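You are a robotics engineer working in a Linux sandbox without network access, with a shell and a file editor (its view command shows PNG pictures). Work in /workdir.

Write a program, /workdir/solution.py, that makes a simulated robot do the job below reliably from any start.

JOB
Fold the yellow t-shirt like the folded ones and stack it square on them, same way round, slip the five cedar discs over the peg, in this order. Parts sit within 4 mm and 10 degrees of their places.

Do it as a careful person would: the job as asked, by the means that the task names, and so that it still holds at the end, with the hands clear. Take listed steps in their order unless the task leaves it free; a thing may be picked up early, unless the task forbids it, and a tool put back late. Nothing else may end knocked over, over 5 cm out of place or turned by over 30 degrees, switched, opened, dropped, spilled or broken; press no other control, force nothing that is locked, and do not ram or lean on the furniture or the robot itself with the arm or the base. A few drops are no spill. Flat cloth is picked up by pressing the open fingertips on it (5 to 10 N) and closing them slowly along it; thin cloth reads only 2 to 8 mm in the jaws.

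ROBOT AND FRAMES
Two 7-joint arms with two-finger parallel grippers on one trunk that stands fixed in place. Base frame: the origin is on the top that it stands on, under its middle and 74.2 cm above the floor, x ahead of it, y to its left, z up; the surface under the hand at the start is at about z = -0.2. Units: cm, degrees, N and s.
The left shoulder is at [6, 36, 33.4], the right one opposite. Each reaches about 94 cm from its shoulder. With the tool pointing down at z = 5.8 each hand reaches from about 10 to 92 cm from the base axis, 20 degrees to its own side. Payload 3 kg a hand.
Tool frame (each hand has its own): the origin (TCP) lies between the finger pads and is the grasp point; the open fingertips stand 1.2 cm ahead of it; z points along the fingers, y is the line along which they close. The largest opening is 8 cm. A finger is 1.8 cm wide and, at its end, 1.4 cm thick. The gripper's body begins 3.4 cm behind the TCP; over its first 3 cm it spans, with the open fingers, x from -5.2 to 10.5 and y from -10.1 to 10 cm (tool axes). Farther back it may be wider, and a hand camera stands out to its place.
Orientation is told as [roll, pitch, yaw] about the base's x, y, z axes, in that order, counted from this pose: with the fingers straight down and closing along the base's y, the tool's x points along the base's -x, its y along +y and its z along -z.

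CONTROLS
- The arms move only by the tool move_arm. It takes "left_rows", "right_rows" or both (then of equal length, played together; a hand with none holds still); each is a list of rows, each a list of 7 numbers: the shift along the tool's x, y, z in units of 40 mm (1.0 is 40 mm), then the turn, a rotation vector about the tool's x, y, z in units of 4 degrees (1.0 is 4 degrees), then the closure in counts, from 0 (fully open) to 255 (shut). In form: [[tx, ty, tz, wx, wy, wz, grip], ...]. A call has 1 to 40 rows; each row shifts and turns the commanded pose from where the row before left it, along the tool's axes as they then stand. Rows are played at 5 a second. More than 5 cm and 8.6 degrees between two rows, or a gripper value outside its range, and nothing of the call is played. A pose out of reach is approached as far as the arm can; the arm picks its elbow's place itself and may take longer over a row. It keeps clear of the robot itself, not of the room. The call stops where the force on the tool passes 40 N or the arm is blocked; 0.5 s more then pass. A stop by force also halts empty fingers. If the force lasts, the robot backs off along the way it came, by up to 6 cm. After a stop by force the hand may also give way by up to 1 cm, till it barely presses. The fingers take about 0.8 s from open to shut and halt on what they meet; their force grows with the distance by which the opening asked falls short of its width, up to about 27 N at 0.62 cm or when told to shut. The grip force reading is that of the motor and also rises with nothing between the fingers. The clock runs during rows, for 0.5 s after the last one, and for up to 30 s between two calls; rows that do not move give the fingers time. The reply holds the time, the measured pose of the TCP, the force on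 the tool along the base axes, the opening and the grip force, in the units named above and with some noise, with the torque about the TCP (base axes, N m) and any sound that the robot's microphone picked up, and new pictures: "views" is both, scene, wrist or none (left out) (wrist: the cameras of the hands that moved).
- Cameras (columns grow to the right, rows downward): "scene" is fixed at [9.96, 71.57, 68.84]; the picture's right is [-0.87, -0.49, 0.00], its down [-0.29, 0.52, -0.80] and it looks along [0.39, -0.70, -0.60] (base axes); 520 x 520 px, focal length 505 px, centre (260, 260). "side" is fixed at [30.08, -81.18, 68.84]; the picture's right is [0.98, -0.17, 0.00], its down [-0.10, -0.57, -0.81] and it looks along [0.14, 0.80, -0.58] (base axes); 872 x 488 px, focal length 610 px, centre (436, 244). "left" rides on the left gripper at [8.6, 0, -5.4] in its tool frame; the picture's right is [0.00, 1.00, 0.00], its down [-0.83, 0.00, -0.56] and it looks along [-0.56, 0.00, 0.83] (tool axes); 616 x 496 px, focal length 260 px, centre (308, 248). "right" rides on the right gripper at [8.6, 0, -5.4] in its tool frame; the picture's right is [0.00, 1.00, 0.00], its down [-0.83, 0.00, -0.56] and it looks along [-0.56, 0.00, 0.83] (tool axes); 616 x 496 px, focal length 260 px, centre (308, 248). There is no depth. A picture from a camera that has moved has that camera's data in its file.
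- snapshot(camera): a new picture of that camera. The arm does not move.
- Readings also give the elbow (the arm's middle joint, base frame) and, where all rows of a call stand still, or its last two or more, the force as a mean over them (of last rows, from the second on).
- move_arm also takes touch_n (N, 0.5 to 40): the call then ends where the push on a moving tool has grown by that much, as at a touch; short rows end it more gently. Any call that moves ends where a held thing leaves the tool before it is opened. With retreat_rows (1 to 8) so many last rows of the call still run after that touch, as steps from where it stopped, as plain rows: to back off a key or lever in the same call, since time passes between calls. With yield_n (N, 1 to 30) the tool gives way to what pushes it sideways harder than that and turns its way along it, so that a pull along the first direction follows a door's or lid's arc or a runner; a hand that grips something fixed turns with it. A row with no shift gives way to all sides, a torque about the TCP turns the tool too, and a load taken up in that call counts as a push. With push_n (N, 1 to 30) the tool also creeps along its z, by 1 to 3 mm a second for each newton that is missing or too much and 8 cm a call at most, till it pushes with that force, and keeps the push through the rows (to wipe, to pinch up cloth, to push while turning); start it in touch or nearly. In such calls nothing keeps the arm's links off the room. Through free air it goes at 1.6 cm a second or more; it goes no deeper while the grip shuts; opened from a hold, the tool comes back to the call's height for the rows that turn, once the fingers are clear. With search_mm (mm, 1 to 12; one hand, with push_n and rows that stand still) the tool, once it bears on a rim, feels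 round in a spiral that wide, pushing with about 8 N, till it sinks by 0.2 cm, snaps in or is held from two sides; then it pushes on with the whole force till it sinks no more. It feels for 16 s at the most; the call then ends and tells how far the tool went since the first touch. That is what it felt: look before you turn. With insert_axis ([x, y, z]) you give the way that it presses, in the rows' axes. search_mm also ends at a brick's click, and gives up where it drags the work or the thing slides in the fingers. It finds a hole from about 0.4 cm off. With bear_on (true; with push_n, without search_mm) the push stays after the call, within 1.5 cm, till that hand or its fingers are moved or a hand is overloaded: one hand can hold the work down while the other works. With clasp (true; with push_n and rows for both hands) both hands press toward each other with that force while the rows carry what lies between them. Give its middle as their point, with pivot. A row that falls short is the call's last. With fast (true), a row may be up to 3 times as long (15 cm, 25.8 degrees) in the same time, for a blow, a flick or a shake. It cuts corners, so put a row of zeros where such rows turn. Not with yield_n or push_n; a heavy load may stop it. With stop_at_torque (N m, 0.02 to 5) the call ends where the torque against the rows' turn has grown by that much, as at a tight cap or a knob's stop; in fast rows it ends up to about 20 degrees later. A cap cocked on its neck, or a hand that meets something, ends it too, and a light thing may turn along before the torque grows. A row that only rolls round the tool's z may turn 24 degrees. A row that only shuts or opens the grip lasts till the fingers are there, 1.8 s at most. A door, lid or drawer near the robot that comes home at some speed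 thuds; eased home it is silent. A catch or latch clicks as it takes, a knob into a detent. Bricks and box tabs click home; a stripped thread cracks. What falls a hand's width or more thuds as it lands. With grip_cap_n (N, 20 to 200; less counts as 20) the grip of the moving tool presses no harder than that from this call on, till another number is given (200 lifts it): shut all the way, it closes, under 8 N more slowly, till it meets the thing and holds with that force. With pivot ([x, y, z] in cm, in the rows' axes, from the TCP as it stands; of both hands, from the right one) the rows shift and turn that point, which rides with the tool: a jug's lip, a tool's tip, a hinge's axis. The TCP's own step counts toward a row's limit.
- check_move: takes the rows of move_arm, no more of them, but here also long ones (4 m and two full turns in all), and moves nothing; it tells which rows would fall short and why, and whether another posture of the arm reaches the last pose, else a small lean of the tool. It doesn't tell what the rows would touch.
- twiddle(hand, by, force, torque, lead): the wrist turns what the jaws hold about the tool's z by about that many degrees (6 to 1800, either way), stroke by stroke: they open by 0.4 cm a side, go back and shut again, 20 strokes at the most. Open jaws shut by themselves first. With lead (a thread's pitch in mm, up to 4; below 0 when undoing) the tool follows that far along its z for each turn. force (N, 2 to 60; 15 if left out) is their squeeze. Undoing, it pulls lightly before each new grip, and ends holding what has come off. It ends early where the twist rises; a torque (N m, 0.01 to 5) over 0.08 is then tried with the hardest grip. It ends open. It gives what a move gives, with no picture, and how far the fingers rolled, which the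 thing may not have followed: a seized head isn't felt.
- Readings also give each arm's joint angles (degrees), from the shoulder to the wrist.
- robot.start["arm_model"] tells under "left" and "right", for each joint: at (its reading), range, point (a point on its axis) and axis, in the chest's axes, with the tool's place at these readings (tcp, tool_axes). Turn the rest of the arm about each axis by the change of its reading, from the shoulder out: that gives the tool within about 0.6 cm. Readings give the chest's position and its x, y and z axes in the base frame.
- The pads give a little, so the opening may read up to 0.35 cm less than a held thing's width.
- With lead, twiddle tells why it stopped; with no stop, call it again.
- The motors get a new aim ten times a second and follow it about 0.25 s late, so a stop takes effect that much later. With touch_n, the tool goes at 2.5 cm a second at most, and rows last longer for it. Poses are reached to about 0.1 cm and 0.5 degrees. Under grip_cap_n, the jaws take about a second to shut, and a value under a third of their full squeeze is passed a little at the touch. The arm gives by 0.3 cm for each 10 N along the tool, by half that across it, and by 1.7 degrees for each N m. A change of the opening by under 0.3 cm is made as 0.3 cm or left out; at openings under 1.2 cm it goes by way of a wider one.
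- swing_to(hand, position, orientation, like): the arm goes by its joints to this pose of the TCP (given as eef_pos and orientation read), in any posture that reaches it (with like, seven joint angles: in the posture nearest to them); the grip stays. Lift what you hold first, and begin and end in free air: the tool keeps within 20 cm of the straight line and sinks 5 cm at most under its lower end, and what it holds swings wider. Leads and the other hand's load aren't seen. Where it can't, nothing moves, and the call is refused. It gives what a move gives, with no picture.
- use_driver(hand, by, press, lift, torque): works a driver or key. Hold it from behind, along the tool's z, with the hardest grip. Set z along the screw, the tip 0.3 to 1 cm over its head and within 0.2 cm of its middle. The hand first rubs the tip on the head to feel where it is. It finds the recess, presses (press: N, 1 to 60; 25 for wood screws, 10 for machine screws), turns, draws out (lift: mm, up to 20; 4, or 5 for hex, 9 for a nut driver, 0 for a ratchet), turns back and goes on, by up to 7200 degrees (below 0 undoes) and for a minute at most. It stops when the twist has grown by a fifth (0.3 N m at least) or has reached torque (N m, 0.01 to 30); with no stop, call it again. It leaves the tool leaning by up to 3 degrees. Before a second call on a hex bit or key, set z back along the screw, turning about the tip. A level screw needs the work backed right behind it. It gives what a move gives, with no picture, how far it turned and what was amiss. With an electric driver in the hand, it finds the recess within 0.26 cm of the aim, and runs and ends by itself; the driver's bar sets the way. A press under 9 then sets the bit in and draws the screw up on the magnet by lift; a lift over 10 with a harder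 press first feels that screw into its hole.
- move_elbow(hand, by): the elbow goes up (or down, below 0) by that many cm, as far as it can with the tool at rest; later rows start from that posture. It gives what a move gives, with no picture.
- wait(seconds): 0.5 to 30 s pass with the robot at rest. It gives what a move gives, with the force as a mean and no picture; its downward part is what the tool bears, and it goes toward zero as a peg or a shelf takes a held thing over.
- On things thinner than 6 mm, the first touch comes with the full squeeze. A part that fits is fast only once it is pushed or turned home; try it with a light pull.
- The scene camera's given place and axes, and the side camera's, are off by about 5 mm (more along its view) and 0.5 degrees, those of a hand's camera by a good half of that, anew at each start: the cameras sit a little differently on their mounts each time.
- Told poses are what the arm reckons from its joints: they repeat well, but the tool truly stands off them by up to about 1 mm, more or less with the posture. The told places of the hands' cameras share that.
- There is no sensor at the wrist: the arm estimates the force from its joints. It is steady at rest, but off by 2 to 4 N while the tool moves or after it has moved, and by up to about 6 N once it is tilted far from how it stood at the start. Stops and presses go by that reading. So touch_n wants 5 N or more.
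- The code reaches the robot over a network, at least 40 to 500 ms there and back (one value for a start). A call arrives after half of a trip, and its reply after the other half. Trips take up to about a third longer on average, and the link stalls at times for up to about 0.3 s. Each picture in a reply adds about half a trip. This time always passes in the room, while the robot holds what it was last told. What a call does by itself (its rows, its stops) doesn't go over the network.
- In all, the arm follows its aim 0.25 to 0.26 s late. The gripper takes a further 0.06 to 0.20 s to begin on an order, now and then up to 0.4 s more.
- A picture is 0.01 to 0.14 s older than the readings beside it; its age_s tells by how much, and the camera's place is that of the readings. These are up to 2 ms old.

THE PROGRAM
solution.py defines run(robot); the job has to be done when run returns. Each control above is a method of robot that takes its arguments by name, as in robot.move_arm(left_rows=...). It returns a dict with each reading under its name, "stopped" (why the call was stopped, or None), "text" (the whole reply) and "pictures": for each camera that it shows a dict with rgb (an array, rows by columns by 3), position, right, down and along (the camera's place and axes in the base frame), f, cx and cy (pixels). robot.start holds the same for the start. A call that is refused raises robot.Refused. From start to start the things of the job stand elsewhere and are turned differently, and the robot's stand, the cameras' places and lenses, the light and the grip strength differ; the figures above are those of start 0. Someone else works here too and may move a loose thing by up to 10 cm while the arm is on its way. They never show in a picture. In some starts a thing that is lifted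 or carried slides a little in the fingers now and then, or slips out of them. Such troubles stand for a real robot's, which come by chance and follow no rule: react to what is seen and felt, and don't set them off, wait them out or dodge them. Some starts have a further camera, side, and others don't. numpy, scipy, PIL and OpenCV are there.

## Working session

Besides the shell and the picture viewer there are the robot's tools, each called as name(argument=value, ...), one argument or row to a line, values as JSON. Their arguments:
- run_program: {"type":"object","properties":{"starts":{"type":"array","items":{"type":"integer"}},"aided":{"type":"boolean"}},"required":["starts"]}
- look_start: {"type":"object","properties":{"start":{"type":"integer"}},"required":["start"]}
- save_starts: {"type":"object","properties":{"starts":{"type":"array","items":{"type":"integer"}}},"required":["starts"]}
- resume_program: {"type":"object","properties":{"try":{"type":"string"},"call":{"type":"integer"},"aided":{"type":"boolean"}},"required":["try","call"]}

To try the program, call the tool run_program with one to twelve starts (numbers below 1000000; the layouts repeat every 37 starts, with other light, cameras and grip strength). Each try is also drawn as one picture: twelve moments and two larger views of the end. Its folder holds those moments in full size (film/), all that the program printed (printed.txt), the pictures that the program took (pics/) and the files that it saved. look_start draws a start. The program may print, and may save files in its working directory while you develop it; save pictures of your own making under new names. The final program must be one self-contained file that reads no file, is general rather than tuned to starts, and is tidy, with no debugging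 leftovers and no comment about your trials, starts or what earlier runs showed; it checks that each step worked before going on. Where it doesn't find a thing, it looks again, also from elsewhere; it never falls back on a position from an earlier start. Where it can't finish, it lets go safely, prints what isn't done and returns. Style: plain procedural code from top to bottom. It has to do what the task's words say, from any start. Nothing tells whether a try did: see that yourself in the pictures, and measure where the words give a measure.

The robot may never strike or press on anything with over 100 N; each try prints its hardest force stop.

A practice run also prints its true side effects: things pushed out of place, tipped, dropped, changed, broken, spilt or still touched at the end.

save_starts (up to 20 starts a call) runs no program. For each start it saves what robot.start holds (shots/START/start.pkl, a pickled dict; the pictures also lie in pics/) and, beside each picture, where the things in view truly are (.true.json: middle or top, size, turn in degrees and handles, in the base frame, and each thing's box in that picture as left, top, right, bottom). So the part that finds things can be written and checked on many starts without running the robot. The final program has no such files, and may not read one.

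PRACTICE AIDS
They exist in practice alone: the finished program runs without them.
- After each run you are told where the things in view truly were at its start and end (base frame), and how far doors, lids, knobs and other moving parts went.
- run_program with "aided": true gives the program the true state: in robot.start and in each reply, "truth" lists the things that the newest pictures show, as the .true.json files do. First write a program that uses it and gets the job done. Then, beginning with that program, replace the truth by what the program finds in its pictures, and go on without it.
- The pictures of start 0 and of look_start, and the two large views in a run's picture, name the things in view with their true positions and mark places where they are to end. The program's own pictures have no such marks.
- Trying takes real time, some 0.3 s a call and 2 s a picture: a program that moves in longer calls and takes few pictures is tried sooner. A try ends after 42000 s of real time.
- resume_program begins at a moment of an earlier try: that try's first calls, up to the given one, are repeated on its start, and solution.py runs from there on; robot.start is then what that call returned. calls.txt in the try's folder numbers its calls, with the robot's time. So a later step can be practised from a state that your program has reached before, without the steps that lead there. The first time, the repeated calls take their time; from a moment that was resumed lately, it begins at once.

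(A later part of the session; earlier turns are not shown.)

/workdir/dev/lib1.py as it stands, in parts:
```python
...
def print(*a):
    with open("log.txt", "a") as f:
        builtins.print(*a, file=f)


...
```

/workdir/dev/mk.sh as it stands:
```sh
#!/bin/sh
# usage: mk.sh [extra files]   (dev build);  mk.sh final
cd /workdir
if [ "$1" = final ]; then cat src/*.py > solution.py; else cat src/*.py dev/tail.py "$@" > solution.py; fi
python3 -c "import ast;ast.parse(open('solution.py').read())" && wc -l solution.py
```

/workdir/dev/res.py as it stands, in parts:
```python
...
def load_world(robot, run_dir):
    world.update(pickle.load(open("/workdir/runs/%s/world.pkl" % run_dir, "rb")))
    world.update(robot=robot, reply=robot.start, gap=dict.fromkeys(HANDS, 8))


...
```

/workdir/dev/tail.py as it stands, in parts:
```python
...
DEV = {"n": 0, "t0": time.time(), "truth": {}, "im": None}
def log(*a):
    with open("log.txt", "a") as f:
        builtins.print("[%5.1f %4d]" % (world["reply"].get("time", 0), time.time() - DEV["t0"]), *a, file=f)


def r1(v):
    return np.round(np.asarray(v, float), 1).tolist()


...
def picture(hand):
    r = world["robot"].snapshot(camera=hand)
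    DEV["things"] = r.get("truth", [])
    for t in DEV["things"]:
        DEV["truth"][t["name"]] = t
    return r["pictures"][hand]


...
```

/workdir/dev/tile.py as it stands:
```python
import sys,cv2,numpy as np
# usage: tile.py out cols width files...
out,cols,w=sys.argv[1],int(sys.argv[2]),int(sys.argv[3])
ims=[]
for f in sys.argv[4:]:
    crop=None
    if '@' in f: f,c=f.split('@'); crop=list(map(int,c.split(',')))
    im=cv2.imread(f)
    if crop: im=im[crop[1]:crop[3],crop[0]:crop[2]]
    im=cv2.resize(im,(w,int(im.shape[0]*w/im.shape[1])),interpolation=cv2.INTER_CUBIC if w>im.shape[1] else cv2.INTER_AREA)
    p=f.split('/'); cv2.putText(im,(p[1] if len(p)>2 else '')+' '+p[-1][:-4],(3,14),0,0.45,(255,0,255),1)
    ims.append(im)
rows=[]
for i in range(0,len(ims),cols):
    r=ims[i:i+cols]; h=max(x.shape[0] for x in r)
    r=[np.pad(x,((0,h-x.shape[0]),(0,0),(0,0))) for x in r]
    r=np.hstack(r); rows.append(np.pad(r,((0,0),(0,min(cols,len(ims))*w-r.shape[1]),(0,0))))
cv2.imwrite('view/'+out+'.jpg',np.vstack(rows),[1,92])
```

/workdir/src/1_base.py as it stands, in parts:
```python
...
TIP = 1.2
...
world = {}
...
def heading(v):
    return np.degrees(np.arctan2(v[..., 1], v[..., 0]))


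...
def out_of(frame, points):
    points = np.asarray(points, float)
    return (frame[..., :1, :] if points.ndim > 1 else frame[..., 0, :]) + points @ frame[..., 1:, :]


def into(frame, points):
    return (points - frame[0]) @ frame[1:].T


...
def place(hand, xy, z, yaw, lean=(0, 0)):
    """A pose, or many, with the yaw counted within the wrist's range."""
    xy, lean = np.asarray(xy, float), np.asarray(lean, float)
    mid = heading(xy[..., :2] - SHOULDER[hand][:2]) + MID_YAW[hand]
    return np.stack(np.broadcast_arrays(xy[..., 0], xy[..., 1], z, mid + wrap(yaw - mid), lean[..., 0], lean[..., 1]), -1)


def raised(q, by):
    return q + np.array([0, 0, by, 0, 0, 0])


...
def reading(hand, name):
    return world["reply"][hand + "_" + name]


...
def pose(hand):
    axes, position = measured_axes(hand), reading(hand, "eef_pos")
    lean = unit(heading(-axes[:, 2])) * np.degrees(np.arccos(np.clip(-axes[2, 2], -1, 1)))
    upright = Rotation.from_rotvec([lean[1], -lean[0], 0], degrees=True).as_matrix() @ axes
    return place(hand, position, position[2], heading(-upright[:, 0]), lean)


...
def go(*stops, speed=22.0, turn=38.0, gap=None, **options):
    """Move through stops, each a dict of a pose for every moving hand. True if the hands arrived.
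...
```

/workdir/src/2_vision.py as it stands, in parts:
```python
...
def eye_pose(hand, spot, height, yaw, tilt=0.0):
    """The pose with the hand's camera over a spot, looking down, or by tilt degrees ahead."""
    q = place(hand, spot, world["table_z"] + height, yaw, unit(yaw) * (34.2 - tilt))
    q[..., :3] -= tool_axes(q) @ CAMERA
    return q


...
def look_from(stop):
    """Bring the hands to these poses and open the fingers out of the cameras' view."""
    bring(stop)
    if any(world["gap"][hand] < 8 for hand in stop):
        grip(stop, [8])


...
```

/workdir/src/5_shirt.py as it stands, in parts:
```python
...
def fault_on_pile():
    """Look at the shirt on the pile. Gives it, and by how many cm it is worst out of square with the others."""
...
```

resume_program(
  try="032_start407",
  call=115,
  aided=true,
)

```text
start 407: the program ran to its end; ended at 368 s after 19 calls; force stops 0; side effects: none; picture: runs/034_start407/film.png
truly, at the start (base frame, cm): yellow t-shirt middle [60.0, -36.0, 2.5], its own corners (two of the hem, then the upper outer ends) [[56.8, -37.1, 0.3], [59.3, -37.8, -0.4], [65.7, -44.7, -0.4], [57.5, -26.0, -0.4]], the middle of its top edge [64.4, -34.4, -0.4], 21% lying open; cedar disc middle [30.3, -2.8, 0.9], turned 84.0 degrees; cedar disc middle [28.7, 7.2, 1.1], turned 96.0 degrees; cedar disc middle [28.0, 13.8, 1.1], turned 96.0 degrees; cedar disc middle [27.4, 20.4, 1.1], turned 96.0 degrees; cedar disc middle [22.7, 29.6, 0.8], turned 67.0 degrees; folded green t-shirt middle [55.0, 21.5, 3.4], turned 97.0 degrees; folded blue t-shirt middle [55.0, 22.4, 1.3], turned 94.0 degrees; washing board middle [50.8, 21.6, 4.3], turned 96.0 degrees; orange towel middle [59.0, 49.4,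 2.0], its own corners [[58.5, 57.5, 0.0], [49.4, 46.6, 0.9], [68.5, 45.3, -0.2], [55.1, 55.1, 4.8]], 24% lying open; cedar board middle [28.0, 13.8, -0.1], turned 96.0 degrees
truly, at the end (base frame, cm): yellow t-shirt middle [56.7, 21.5, 6.0], its own corners (two of the hem, then the upper outer ends) [[47.4, 19.1, 4.6], [49.3, 25.4, 5.0], [54.4, 19.8, 6.8], [54.1, 26.5, 5.4]], the middle of its top edge [46.6, 19.5, 4.6], 24% lying open; cedar disc middle [30.3, -2.8, 0.9], turned 85.0 degrees; cedar disc middle [28.6, 7.2, 1.1], turned 96.0 degrees; cedar disc middle [28.0, 13.8, 1.1], turned 96.0 degrees; cedar disc middle [27.3, 20.4, 1.1], turned 96.0 degrees; cedar disc middle [22.7, 29.6, 0.8], turned 67.0 degrees; folded green t-shirt middle [55.0, 21.5, 3.4], turned 97.0 degrees; folded blue t-shirt middle [55.0, 22.4, 1.3], turned 94.0 degrees; washing board middle [50.8, 21.6, 4.3], turned 96.0 degrees; orange towel middle [59.0, 49.4, 2.0], its own corners [[58.5, 57.5, 0.0], [49.4, 46.6, 0.9], [68.5, 45.3, -0.2], [55.1, 55.1, 4.8]], 24% lying open
```

resume_program(
  try="032_start407",
  call=115,
  aided=true,
)

```text
start 407: the program ran to its end; ended at 371 s after 17 calls; force stops 0; side effects: none; picture: runs/035_start407/film.png
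truly, at the start (base frame, cm): yellow t-shirt middle [60.0, -36.0, 2.5], its own corners (two of the hem, then the upper outer ends) [[56.8, -37.1, 0.3], [59.3, -37.8, -0.4], [65.7, -44.7, -0.4], [57.5, -26.0, -0.4]], the middle of its top edge [64.4, -34.4, -0.4], 21% lying open; cedar disc middle [30.3, -2.8, 0.9], turned 84.0 degrees; cedar disc middle [28.7, 7.2, 1.1], turned 96.0 degrees; cedar disc middle [28.0, 13.8, 1.1], turned 96.0 degrees; cedar disc middle [27.4, 20.4, 1.1], turned 96.0 degrees; cedar disc middle [22.7, 29.6, 0.8], turned 67.0 degrees; folded green t-shirt middle [55.0, 21.5, 3.4], turned 97.0 degrees; folded blue t-shirt middle [55.0, 22.4, 1.3], turned 94.0 degrees; washing board middle [50.8, 21.6, 4.3], turned 96.0 degrees; orange towel middle [59.0, 49.4, 2.0], its own corners [[58.5, 57.5, 0.0], [49.4, 46.6, 0.9], [68.5, 45.3, -0.2], [55.1, 55.1, 4.8]], 24% lying open; cedar board middle [28.0, 13.8, -0.1], turned 96.0 degrees
truly, at the end (base frame, cm): yellow t-shirt middle [56.1, 21.5, 6.0], its own corners (two of the hem, then the upper outer ends) [[46.8, 16.2, 4.6], [48.0, 25.6, 4.8], [50.5, 18.9, 6.1], [50.7, 24.9, 6.3]], the middle of its top edge [45.8, 19.2, 4.6], 27% lying open; cedar disc middle [30.3, -2.8, 0.9], turned 85.0 degrees; cedar disc middle [28.6, 7.2, 1.1], turned 96.0 degrees; cedar disc middle [28.0, 13.8, 1.1], turned 96.0 degrees; cedar disc middle [27.3, 20.4, 1.1], turned 96.0 degrees; cedar disc middle [22.7, 29.6, 0.8], turned 67.0 degrees; folded green t-shirt middle [55.0, 21.5, 3.4], turned 97.0 degrees; folded blue t-shirt middle [55.0, 22.4, 1.3], turned 94.0 degrees; washing board middle [50.8, 21.6, 4.3], turned 96.0 degrees; orange towel middle [59.0, 49.4, 2.0], its own corners [[58.5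, 57.5, 0.0], [49.4, 46.6, 0.9], [68.5, 45.3, -0.2], [55.1, 55.1, 4.8]], 24% lying open
```

resume_program(
  try="032_start407",
  call=115,
  aided=true,
)

```text
start 407: the program ran to its end; ended at 325 s after 9 calls; force stops 0; side effects: none; picture: runs/036_start407/film.png
truly, at the start (base frame, cm): yellow t-shirt middle [60.0, -36.0, 2.5], its own corners (two of the hem, then the upper outer ends) [[56.8, -37.1, 0.3], [59.3, -37.8, -0.4], [65.7, -44.7, -0.4], [57.5, -26.0, -0.4]], the middle of its top edge [64.4, -34.4, -0.4], 21% lying open; cedar disc middle [30.3, -2.8, 0.9], turned 84.0 degrees; cedar disc middle [28.7, 7.2, 1.1], turned 96.0 degrees; cedar disc middle [28.0, 13.8, 1.1], turned 96.0 degrees; cedar disc middle [27.4, 20.4, 1.1], turned 96.0 degrees; cedar disc middle [22.7, 29.6, 0.8], turned 67.0 degrees; folded green t-shirt middle [55.0, 21.5, 3.4], turned 97.0 degrees; folded blue t-shirt middle [55.0, 22.4, 1.3], turned 94.0 degrees; washing board middle [50.8, 21.6, 4.3], turned 96.0 degrees; orange towel middle [59.0, 49.4, 2.0], its own corners [[58.5, 57.5, 0.0], [49.4, 46.6, 0.9], [68.5, 45.3, -0.2], [55.1, 55.1, 4.8]], 24% lying open; cedar board middle [28.0, 13.8, -0.1], turned 96.0 degrees
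truly, at the end (base frame, cm): yellow t-shirt middle [53.0, -23.6, 0.4], its own corners (two of the hem, then the upper outer ends) [[60.9, -2.1, 0.6], [57.2, -1.3, -0.4], [51.2, -33.3, 0.5], [42.5, -32.3, -0.3]], the middle of its top edge [48.3, -42.8, -0.4], 48% lying open; cedar disc middle [30.3, -2.8, 0.9], turned 85.0 degrees; cedar disc middle [28.6, 7.2, 1.1], turned 96.0 degrees; cedar disc middle [28.0, 13.8, 1.1], turned 96.0 degrees; cedar disc middle [27.3, 20.4, 1.1], turned 96.0 degrees; cedar disc middle [22.7, 29.6, 0.8], turned 67.0 degrees; cedar board middle [27.9, 13.8, -0.1], turned 96.0 degrees; folded green t-shirt middle [55.0, 21.5, 3.4], turned 97.0 degrees; washing board middle [50.8, 21.6, 4.3], turned 96.0 degrees
```

```bash
cd /workdir; for r in 033 034 035 036; do grep -v "look o\|box" runs/${r}_start407/log.txt | cut -c1-210; done; python3 dev/tile.py a 4 450 runs/03[3456]_start407/final1.png@0,0,300,340
```

```text
[317.1  251] VARIANT {'fast': 36}
[317.1  252] strip [17.1, 44.7] [[5.6, 19.2], [-5.6, 19.2]] 0.1 [-1.1, 10.4]
[317.1  252]  MOVE fold cost 2 (164>97) run 21  [17, 20, 13, 9, 5, -1, 2, -7, 52, 20, 19, 14, -1, 0, 0, -5]
[340.6  383]    closed [0.86, 0.68]
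[342.1  403]    pinch True [('left', 0.86, 7.5, 1.8, 7.4), ('right', 0.68, 32.0, 1.8, 8.2)]
[361.8  538] FINAL widths [17.2, 18.7, 20.1, 20.6, 20.9]
[361.8  538] FINAL fault 1.8 at [-0.4, -0.8] 2.5 size [23.3, 20.9] fill 0.87 {'top_z': 9.0} [[-11.8, -3.4], [-11.1, 6.2], [-4.4, -2.6], [-5.8, 4.2], [-10.3, -1.8]]
[317.1    0] VARIANT {'half': 4.3}
[317.1    1] strip [17.1, 44.8] [[4.3, 19.2], [-4.3, 19.2]] 0.1 [-1.1, 10.4]
[317.1    2]  MOVE fold cost 37 (164>97) run 21 arms-0.3@4 [4, 20, 24, 16, 1, 0, 0, 0, 90, 20, 28, 19, 0, 0, 0, 0]
[341.1  116]    closed [0.82, 0.82]
[342.6  133]    pinch True [('left', 0.82, 7.6, 1.9, 7.0), ('right', 0.82, 10.2, 1.9, 8.4)]
[347.6  186]    hem apart 3.0 sleeves apart 6.8 z [13.6, 14.1, 23.3, 19.4] gaps [(0.8, 6.5), (0.8, 9.4)]
[356.7  282]    REFUSED [30.0, -66.0, 34.0] [0.0, 0.0, 30.0] it found no way there; nothing moved
[356.7  283]    REFUSED [60.7, 22.0, 34.9] [0.0, 26.2, 5.0] it found no way there; nothing moved
[367.1  289] FINAL widths [16.8, 17.8, 19.0, 19.0, 18.4]
[367.1  289] FINAL fault 1.6 at [0.8, -0.4] -0.5 size [23.0, 19.3] fill 0.88 {'top_z': 8.5} [[-8.2, -1.4], [-5.6, 4.6], [-1.2, -1.6], [-0.7, 5.1], [-9.0, -0.9]]
[317.1    0] VARIANT {'half': 6.4}
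[317.1    1] strip [17.1, 44.8] [[6.4, 19.2], [-6.4, 19.2]] 0.1 [-1.1, 10.4]
[317.1    1]  MOVE fold cost 1 (164>97) run 21  [2, 20, 13, 9, 4, -1, 2, -5, 11, 20, 18, 14, 0, 0, 0, -4]
[340.1  103]    closed [0.64, 0.85]
[341.6  120]    pinch True [('left', 0.64, 28.8, 1.7, 6.5), ('right', 0.85, 7.5, 1.8, 8.0)]
[346.8  184]    hem apart 7.7 sleeves apart 7.0 z [13.2, 13.9, 19.7, 18.9] gaps [(0.62, 28.0), (0.82, 6.4)]
[370.2  343] FINAL widths [17.4, 18.6, 20.0, 21.4, 21.6]
[370.2  343] FINAL fault 2.3 at [0.4, -0.4] 1.0 size [23.2, 21.9] fill 0.84 {'top_z': 8.5} [[-9.2, -4.2], [-6.9, 5.0], [-5.2, -2.0], [-4.3, 3.9], [-9.8, -1.1]]
[317.1    0] VARIANT {'lean': {1: 5, 2: 35, 3: 30}, 'wider': 1}
[317.1    1] strip [17.1, 44.8] [[5.6, 19.2], [-5.6, 19.2]] 0.1 [-1.1, 10.4]
[317.1    1]  MOVE fold cost 2 (164>97) run 21 arms-21.4@3 [1, 5, 35, 30, 2, 0, 1, -2, 54, 5, 35, 30, 0, 0, 0, -2]
[321.4    3]    REFUSED [61.8, -24.5, 16.5] [0.0, -5.0, 164.1] it found no way there; nothing moved
[321.4    4]    REFUSED [61.8, -24.5, 16.5] [0.0, -5.0, 164.1] it found no way there; nothing moved
[323.4    5]    REFUSED [61.8, -24.5, 16.5] [0.0, -5.0, 164.1] it found no way there; nothing moved
[323.4    5]    REFUSED [57.3, -24.7, 19.9] [0.0, -5.0, 164.1] it found no way there; nothing moved
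[323.4    5]    REFUSED [52.9, -24.8, 23.3] [0.0, -5.0, 164.1] it found no way there; nothing moved
[323.4    5]    REFUSED [44.0, -25.2, 30.0] [0.0, -5.0, 164.1] it found no way there; nothing moved
[323.4    5]    SWING FAILED right [61.8, -24.5, 16.5, 164.1, 4.8, -1.4] 12.4 None[ WARN:0@0.006] global loadsave.cpp:275 findDecoder imread_('runs/03[3456]_start407/final1.png'): can't open/read file: check file path/integrity
Traceback (most recent call last):
  File "/workdir/dev/tile.py", line 9, in <module>
    if crop: im=im[crop[1]:crop[3],crop[0]:crop[2]]
                ~~^^^^^^^^^^^^^^^^^^^^^^^^^^^^^^^^^
TypeError: 'NoneType' object is not subscriptable
```

View /workdir/view/a.jpg

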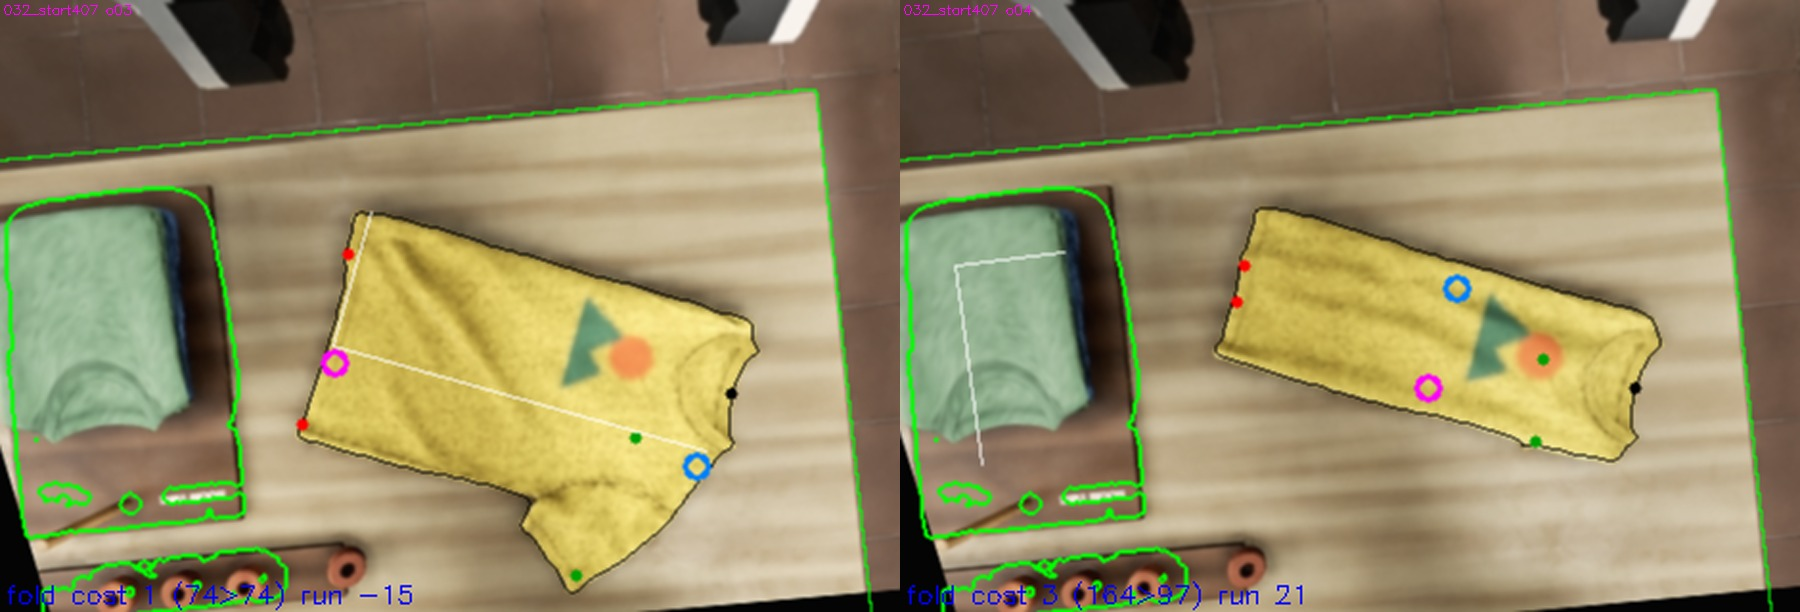

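```bash
cd /workdir && echo '[dict(half=5.6, lean={2:32,3:30}, up=-0.5), dict(half=4.8, lean={2:42,3:36}, up=-0.5)]' > dev/variants.txt; rm -rf dev/lock; mkdir dev/lock; chmod 777 dev/lock
```

```text
(no output)
```

resume_program(
  try="032_start407",
  call=115,
  aided=true,
)

```text
start 407: the program ran to its end; ended at 367 s after 17 calls; force stops 0; side effects: none; picture: runs/037_start407/film.png
truly, at the start (base frame, cm): yellow t-shirt middle [60.0, -36.0, 2.5], its own corners (two of the hem, then the upper outer ends) [[56.8, -37.1, 0.3], [59.3, -37.8, -0.4], [65.7, -44.7, -0.4], [57.5, -26.0, -0.4]], the middle of its top edge [64.4, -34.4, -0.4], 21% lying open; cedar disc middle [30.3, -2.8, 0.9], turned 84.0 degrees; cedar disc middle [28.7, 7.2, 1.1], turned 96.0 degrees; cedar disc middle [28.0, 13.8, 1.1], turned 96.0 degrees; cedar disc middle [27.4, 20.4, 1.1], turned 96.0 degrees; cedar disc middle [22.7, 29.6, 0.8], turned 67.0 degrees; folded green t-shirt middle [55.0, 21.5, 3.4], turned 97.0 degrees; folded blue t-shirt middle [55.0, 22.4, 1.3], turned 94.0 degrees; washing board middle [50.8, 21.6, 4.3], turned 96.0 degrees; orange towel middle [59.0, 49.4, 2.0], its own corners [[58.5, 57.5, 0.0], [49.4, 46.6, 0.9], [68.5, 45.3, -0.2], [55.1, 55.1, 4.8]], 24% lying open; cedar board middle [28.0, 13.8, -0.1], turned 96.0 degrees
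truly, at the end (base frame, cm): yellow t-shirt middle [54.9, 21.4, 6.2], its own corners (two of the hem, then the upper outer ends) [[46.8, 19.0, 4.7], [48.9, 24.8, 4.6], [48.9, 19.0, 7.1], [49.3, 25.7, 5.3]], the middle of its top edge [44.2, 19.1, 4.6], 25% lying open; cedar disc middle [30.3, -2.8, 0.9], turned 85.0 degrees; cedar disc middle [28.6, 7.2, 1.1], turned 96.0 degrees; cedar disc middle [28.0, 13.8, 1.1], turned 96.0 degrees; cedar disc middle [27.3, 20.4, 1.1], turned 96.0 degrees; cedar disc middle [22.7, 29.6, 0.8], turned 67.0 degrees; folded green t-shirt middle [55.0, 21.5, 3.4], turned 97.0 degrees; folded blue t-shirt middle [55.0, 22.4, 1.3], turned 94.0 degrees; washing board middle [50.8, 21.6, 4.3], turned 96.0 degrees; orange towel middle [59.0, 49.4, 2.0], its own corners [[58.5, 57.5, 0.0], [49.4, 46.6, 0.9], [68.5, 45.3, -0.2], [55.1, 55.1, 4.8]], 24% lying open
```

resume_program(
  try="032_start407",
  call=115,
  aided=true,
)

```text
start 407: the program ran to its end; ended at 366 s after 17 calls; force stops 0; side effects: none; picture: runs/038_start407/film.png
truly, at the start (base frame, cm): yellow t-shirt middle [60.0, -36.0, 2.5], its own corners (two of the hem, then the upper outer ends) [[56.8, -37.1, 0.3], [59.3, -37.8, -0.4], [65.7, -44.7, -0.4], [57.5, -26.0, -0.4]], the middle of its top edge [64.4, -34.4, -0.4], 21% lying open; cedar disc middle [30.3, -2.8, 0.9], turned 84.0 degrees; cedar disc middle [28.7, 7.2, 1.1], turned 96.0 degrees; cedar disc middle [28.0, 13.8, 1.1], turned 96.0 degrees; cedar disc middle [27.4, 20.4, 1.1], turned 96.0 degrees; cedar disc middle [22.7, 29.6, 0.8], turned 67.0 degrees; folded green t-shirt middle [55.0, 21.5, 3.4], turned 97.0 degrees; folded blue t-shirt middle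 [55.0, 22.4, 1.3], turned 94.0 degrees; washing board middle [50.8, 21.6, 4.3], turned 96.0 degrees; orange towel middle [59.0, 49.4, 2.0], its own corners [[58.5, 57.5, 0.0], [49.4, 46.6, 0.9], [68.5, 45.3, -0.2], [55.1, 55.1, 4.8]], 24% lying open; cedar board middle [28.0, 13.8, -0.1], turned 96.0 degrees
truly, at the end (base frame, cm): yellow t-shirt middle [55.2, 21.9, 6.3], its own corners (two of the hem, then the upper outer ends) [[47.3, 20.9, 4.6], [49.2, 22.4, 5.2], [49.3, 19.9, 7.3], [49.1, 25.1, 5.2]], the middle of its top edge [44.0, 21.5, 4.6], 25% lying open; cedar disc middle [30.3, -2.8, 0.9], turned 85.0 degrees; cedar disc middle [28.6, 7.2, 1.1], turned 96.0 degrees; cedar disc middle [28.0, 13.8, 1.1], turned 96.0 degrees; cedar disc middle [27.3, 20.4, 1.1], turned 96.0 degrees; cedar disc middle [22.7, 29.6, 0.8], turned 67.0 degrees; folded green t-shirt middle [55.0, 21.5, 3.4], turned 97.0 degrees; folded blue t-shirt middle [55.0, 22.4, 1.3], turned 94.0 degrees; washing board middle [50.8, 21.6, 4.3], turned 96.0 degrees; orange towel middle [59.0, 49.4, 2.0], its own corners [[58.5, 57.5, 0.0], [49.4, 46.6, 0.9], [68.5, 45.3, -0.2], [55.1, 55.1, 4.8]], 24% lying open
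```

```bash
cd /workdir; for r in 037 038; do grep -v "look o\|box" runs/${r}_start407/log.txt | cut -c1-210; done; python3 dev/tile.py a 4 450 $(for r in 035 034 037 038; do echo runs/${r}_start407/final1.png@0,0,300,340; done)
```

```text
[317.1    0] VARIANT {'half': 5.6, 'lean': {2: 32, 3: 30}, 'up': -0.5}
[317.1    1] strip [17.1, 44.8] [[5.6, 18.7], [-5.6, 18.7]] 0.1 [-1.1, 10.4]
[317.1    1]  MOVE fold cost 2 (164>97) run 21 Lreach1.2@14 [2, 20, 32, 30, 5, -1, 2, -6, 53, 20, 32, 30, -1, 0, 0, -5]
[340.5  127]    closed [0.86, 0.69]
[342.0  145]    pinch True [('left', 0.86, 5.8, 1.8, 7.2), ('right', 0.69, 27.6, 1.8, 8.2)]
[346.5  205]    hem apart 3.5 sleeves apart 6.9 z [14.3, 14.0, 21.1, 19.1] gaps [(0.81, 4.1), (0.66, 26.2)]
[365.9  313] FINAL widths [16.7, 17.7, 18.7, 19.6, 19.9]
[365.9  313] FINAL fault 1.5 at [-0.8, -0.3] 3.0 size [23.7, 19.9] fill 0.86 {'top_z': 8.7} [[-8.8, -1.4], [-6.1, 4.1], [-6.8, -1.7], [-5.5, 4.9], [-11.4, -1.0]]
[317.1    0] VARIANT {'half': 4.8, 'lean': {2: 42, 3: 36}, 'up': -0.5}
[317.1    1] strip [17.1, 44.8] [[4.8, 18.7], [-4.8, 18.7]] 0.1 [-1.1, 10.4]
[317.1    1]  MOVE fold cost 10 (164>97) run 21 arms0.8@4 [-1, 20, 42, 36, 2, 0, 0, -1, 90, 20, 42, 36, 0, 0, 0, -1]
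[340.3  109]    closed [0.6, 0.77]
[341.8  127]    pinch True [('left', 0.6, 26.8, 1.8, 6.6), ('right', 0.77, 8.6, 1.8, 8.1)]
[346.3  181]    hem apart 1.2 sleeves apart 5.8 z [14.6, 15.0, 21.4, 18.6] gaps [(0.59, 25.7), (0.72, 7.2)]
[365.2  283] FINAL widths [16.1, 16.6, 18.3, 19.0, 18.6]
[365.2  283] FINAL fault 1.3 at [-0.8, 0.7] 2.0 size [24.7, 19.1] fill 0.84 {'top_z': 9.2} [[-8.1, 0.4], [-6.1, 1.6], [-6.3, -0.9], [-5.8, 4.3], [-11.3, 1.4]]
```

View /workdir/view/a.jpg

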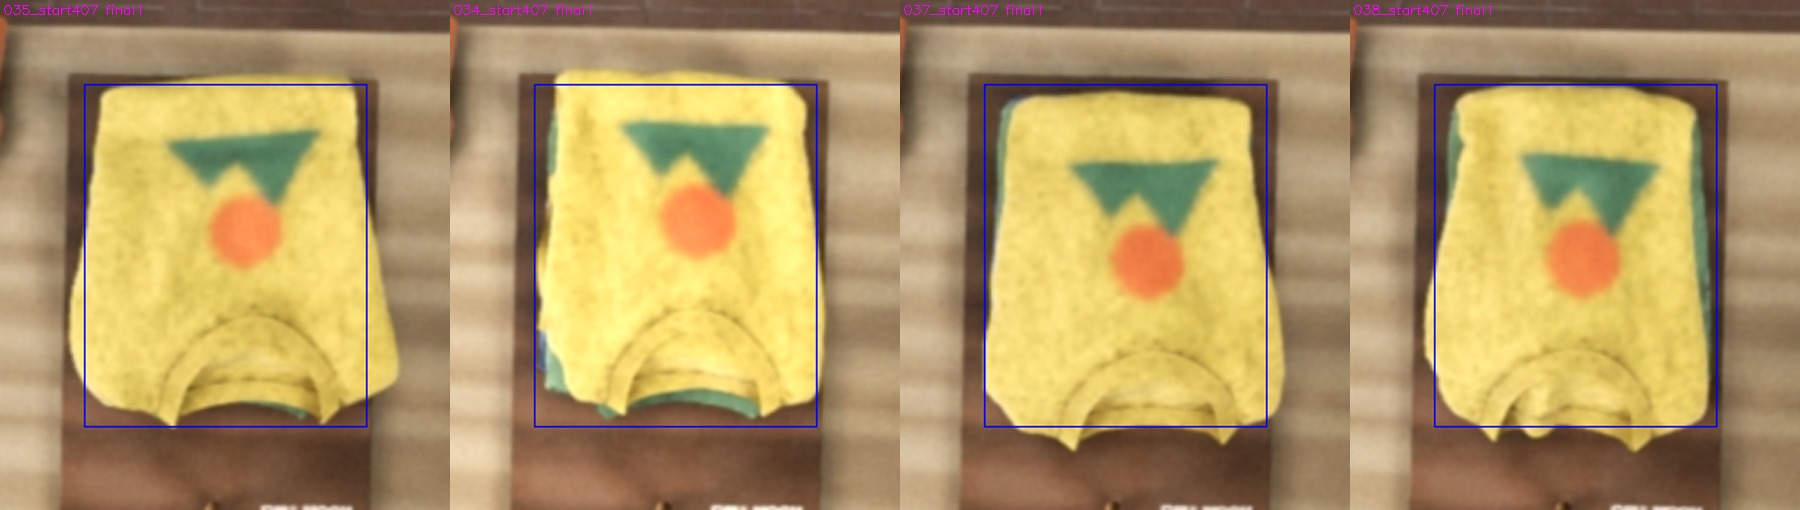

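```bash
cd /workdir && ls runs/037_start407/film; python3 -c "
import cv2
for f in ['runs/037_start407/final1.png','runs/037_start407/film.png']: print(cv2.imread(f).shape)"; python3 dev/tile.py a 1 1500 runs/037_start407/film.png
```

```text
00_317s.png
01_317s.png
02_340s.png
03_340s.png
04_340s.png
05_347s.png
06_347s.png
07_366s.png
08_366s.png
09_366s.png
10_367s.png
11_367s.png
(340, 300, 3)
(1000, 1280, 3)
```

View /workdir/view/a.jpg

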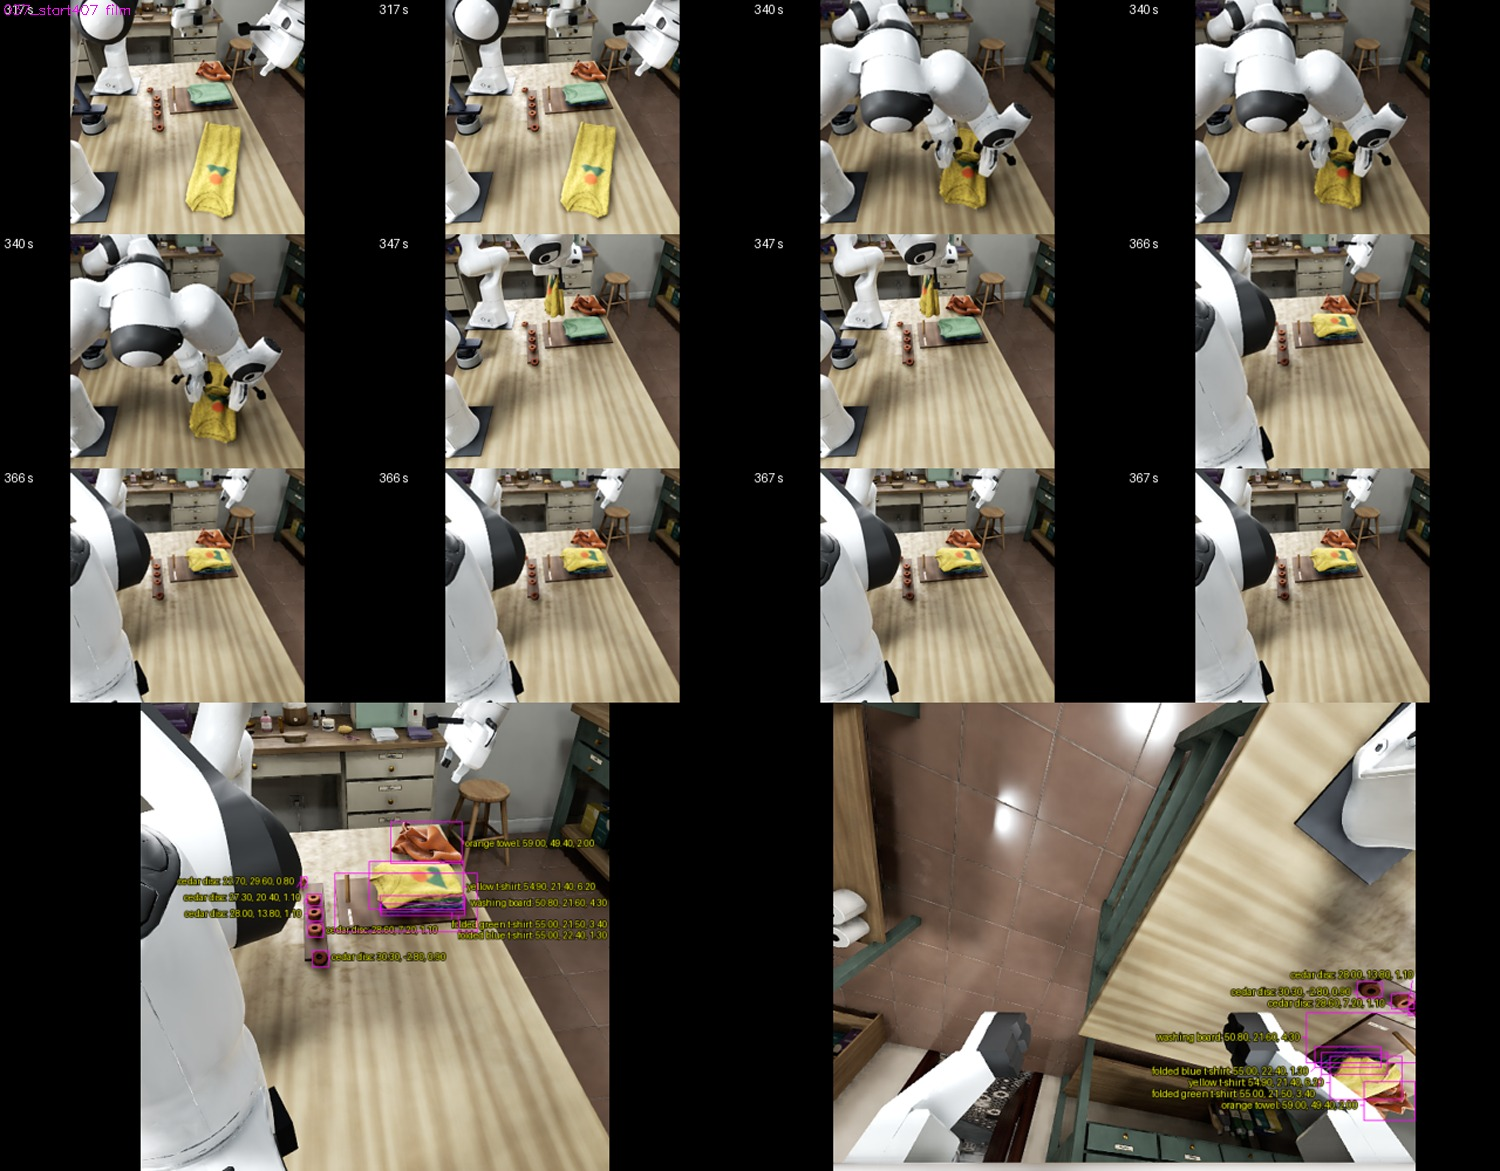

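```bash
cd /workdir && tail -3 runs/037_start407/calls.txt; cat > dev/r9.py <<'EOF'


def run(robot):
    load_world(robot, "025_start407")
    pile = world["pile"]["frame"]
    h = heading(pile[1])
    def side():
        picture("right")
        t = DEV["truth"]["yellow t-shirt"]
        log("TOP", t["top_z"] - world["table_z"], t["centre"], r1(into(pile, np.array(t["corners"])[:, :2])), t["lies_open"])
    look_from({"right": eye_pose("right", out_of(pile, (3, -30)), 15, h + 90, 62)})
    side()
    log({k: v for k, v in DEV["truth"]["folded green t-shirt"].items()})
    for spot in [(9, 0), (9, 3), (3, 0), (-3, 0)]:
        q = place("left", out_of(pile, spot), world["table_z"] + 13, h)
        go({"left": q}, gap=7)
        go({"left": raised(q, -8)}, speed=2.4, touch_n=9)
        log("pressed", r1(pose("left")[2] - world["table_z"] - TIP), reading("left", "ft_force"))
        go({"left": q}, speed=8)
        world["reply"] = robot.wait(seconds=1)
        side()
    fault_on_pile()
EOF
dev/mk.sh dev/res.py dev/r9.py
```

```text
130 363.5 s swing_to
131 365.9 s move_arm
132 366.4 s snapshot
1760 solution.py
```

resume_program(
  try="037_start407",
  call=131,
  aided=true,
)

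```text
start 407: the program ran to its end; ended at 416 s after 27 calls; force stops 0; side effects: none; picture: runs/039_start407/film.png
truly, at the start (base frame, cm): yellow t-shirt middle [60.0, -36.0, 2.5], its own corners (two of the hem, then the upper outer ends) [[56.8, -37.1, 0.3], [59.3, -37.8, -0.4], [65.7, -44.7, -0.4], [57.5, -26.0, -0.4]], the middle of its top edge [64.4, -34.4, -0.4], 21% lying open; cedar disc middle [30.3, -2.8, 0.9], turned 84.0 degrees; cedar disc middle [28.7, 7.2, 1.1], turned 96.0 degrees; cedar disc middle [28.0, 13.8, 1.1], turned 96.0 degrees; cedar disc middle [27.4, 20.4, 1.1], turned 96.0 degrees; cedar disc middle [22.7, 29.6, 0.8], turned 67.0 degrees; folded green t-shirt middle [55.0, 21.5, 3.4], turned 97.0 degrees; folded blue t-shirt middle [55.0, 22.4, 1.3], turned 94.0 degrees; washing board middle [50.8, 21.6, 4.3], turned 96.0 degrees; orange towel middle [59.0, 49.4, 2.0], its own corners [[58.5, 57.5, 0.0], [49.4, 46.6, 0.9], [68.5, 45.3, -0.2], [55.1, 55.1, 4.8]], 24% lying open; cedar board middle [28.0, 13.8, -0.1], turned 96.0 degrees
truly, at the end (base frame, cm): yellow t-shirt middle [55.1, 21.5, 5.9], its own corners (two of the hem, then the upper outer ends) [[46.6, 18.9, 4.6], [48.6, 25.0, 4.6], [49.0, 19.1, 6.7], [49.1, 25.8, 5.2]], the middle of its top edge [44.6, 19.5, 4.6], 26% lying open; cedar disc middle [30.3, -2.8, 0.9], turned 85.0 degrees; cedar disc middle [28.6, 7.2, 1.1], turned 96.0 degrees; cedar disc middle [28.0, 13.8, 1.1], turned 96.0 degrees; cedar disc middle [27.3, 20.4, 1.1], turned 96.0 degrees; cedar disc middle [22.7, 29.6, 0.8], turned 67.0 degrees; folded green t-shirt middle [55.0, 21.5, 3.4], turned 97.0 degrees; folded blue t-shirt middle [55.0, 22.4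, 1.3], turned 94.0 degrees; washing board middle [50.8, 21.6, 4.3], turned 96.0 degrees; orange towel middle [59.0, 49.4, 2.0], its own corners [[58.5, 57.5, 0.0], [49.4, 46.6, 0.9], [68.5, 45.3, -0.2], [55.1, 55.1, 4.8]], 24% lying open
```

```bash
cd /workdir && cut -c1-260 runs/039_start407/log.txt; P=$(ls runs/039_start407/pics/*right.png); echo $P; python3 dev/tile.py a 2 900 $(echo "$P" | head -1)@130,120,490,330 $(echo "$P" | tail -1)@130,120,490,330
```

```text
[369.0  292] TOP 9.17 [54.9, 21.4, 6.2] [[9.4, -7.6], [9.3, 7.3], [-11.0, 7.1], [-10.4, -9.8]] 0.25
[369.0  292] {'name': 'folded green t-shirt', 'centre': [55.0, 21.5, 3.4], 'size': [18.9, 22.9, 2.1], 'yaw': 97.0, 'tilt': 0, 'foot_top_z': [2.3, 4.4]}
[375.7  311] pressed 5.8 [0.3, 1.7, 3.0]
[379.2  324] TOP 9.17 [55.0, 21.4, 6.2] [[9.5, -7.7], [9.4, 7.3], [-10.8, 7.2], [-10.5, -9.7]] 0.26
[385.0  343] pressed 5.7 [-0.1, 1.4, 3.4]
[388.5  358] TOP 9.07 [55.0, 21.4, 6.2] [[9.4, -7.7], [9.5, 7.3], [-10.7, 7.2], [-10.5, -9.7]] 0.26
[394.4  386] pressed 6.0 [0.8, 0.6, 3.2]
[397.9  403] TOP 8.97 [55.1, 21.5, 6.1] [[9.4, -7.8], [9.6, 7.4], [-10.5, 7.2], [-10.4, -9.4]] 0.26
[403.6  435] pressed 6.3 [-0.5, 1.2, 3.4]
[407.1  452] TOP 8.47 [55.1, 21.5, 5.9] [[9.4, -7.8], [9.6, 7.4], [-10.6, 7.4], [-10.3, -9.5]] 0.26
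[415.7  458] look o01 area 410 whole (0.26, 8.5)
[415.7  458] FINAL widths [17.2, 17.5, 19.0, 20.0, 20.2]
[415.7  458] FINAL fault 1.5 at [-0.6, -0.2] 1.0 size [23.8, 20.3] fill 0.85 {'top_z': 8.0} [[-9.1, -1.5], [-6.3, 4.3], [-6.7, -1.6], [-5.7, 5.0], [-11.0, -0.7]]
runs/039_start407/pics/171_right.png runs/039_start407/pics/177_right.png runs/039_start407/pics/182_right.png runs/039_start407/pics/187_right.png runs/039_start407/pics/193_right.png
```

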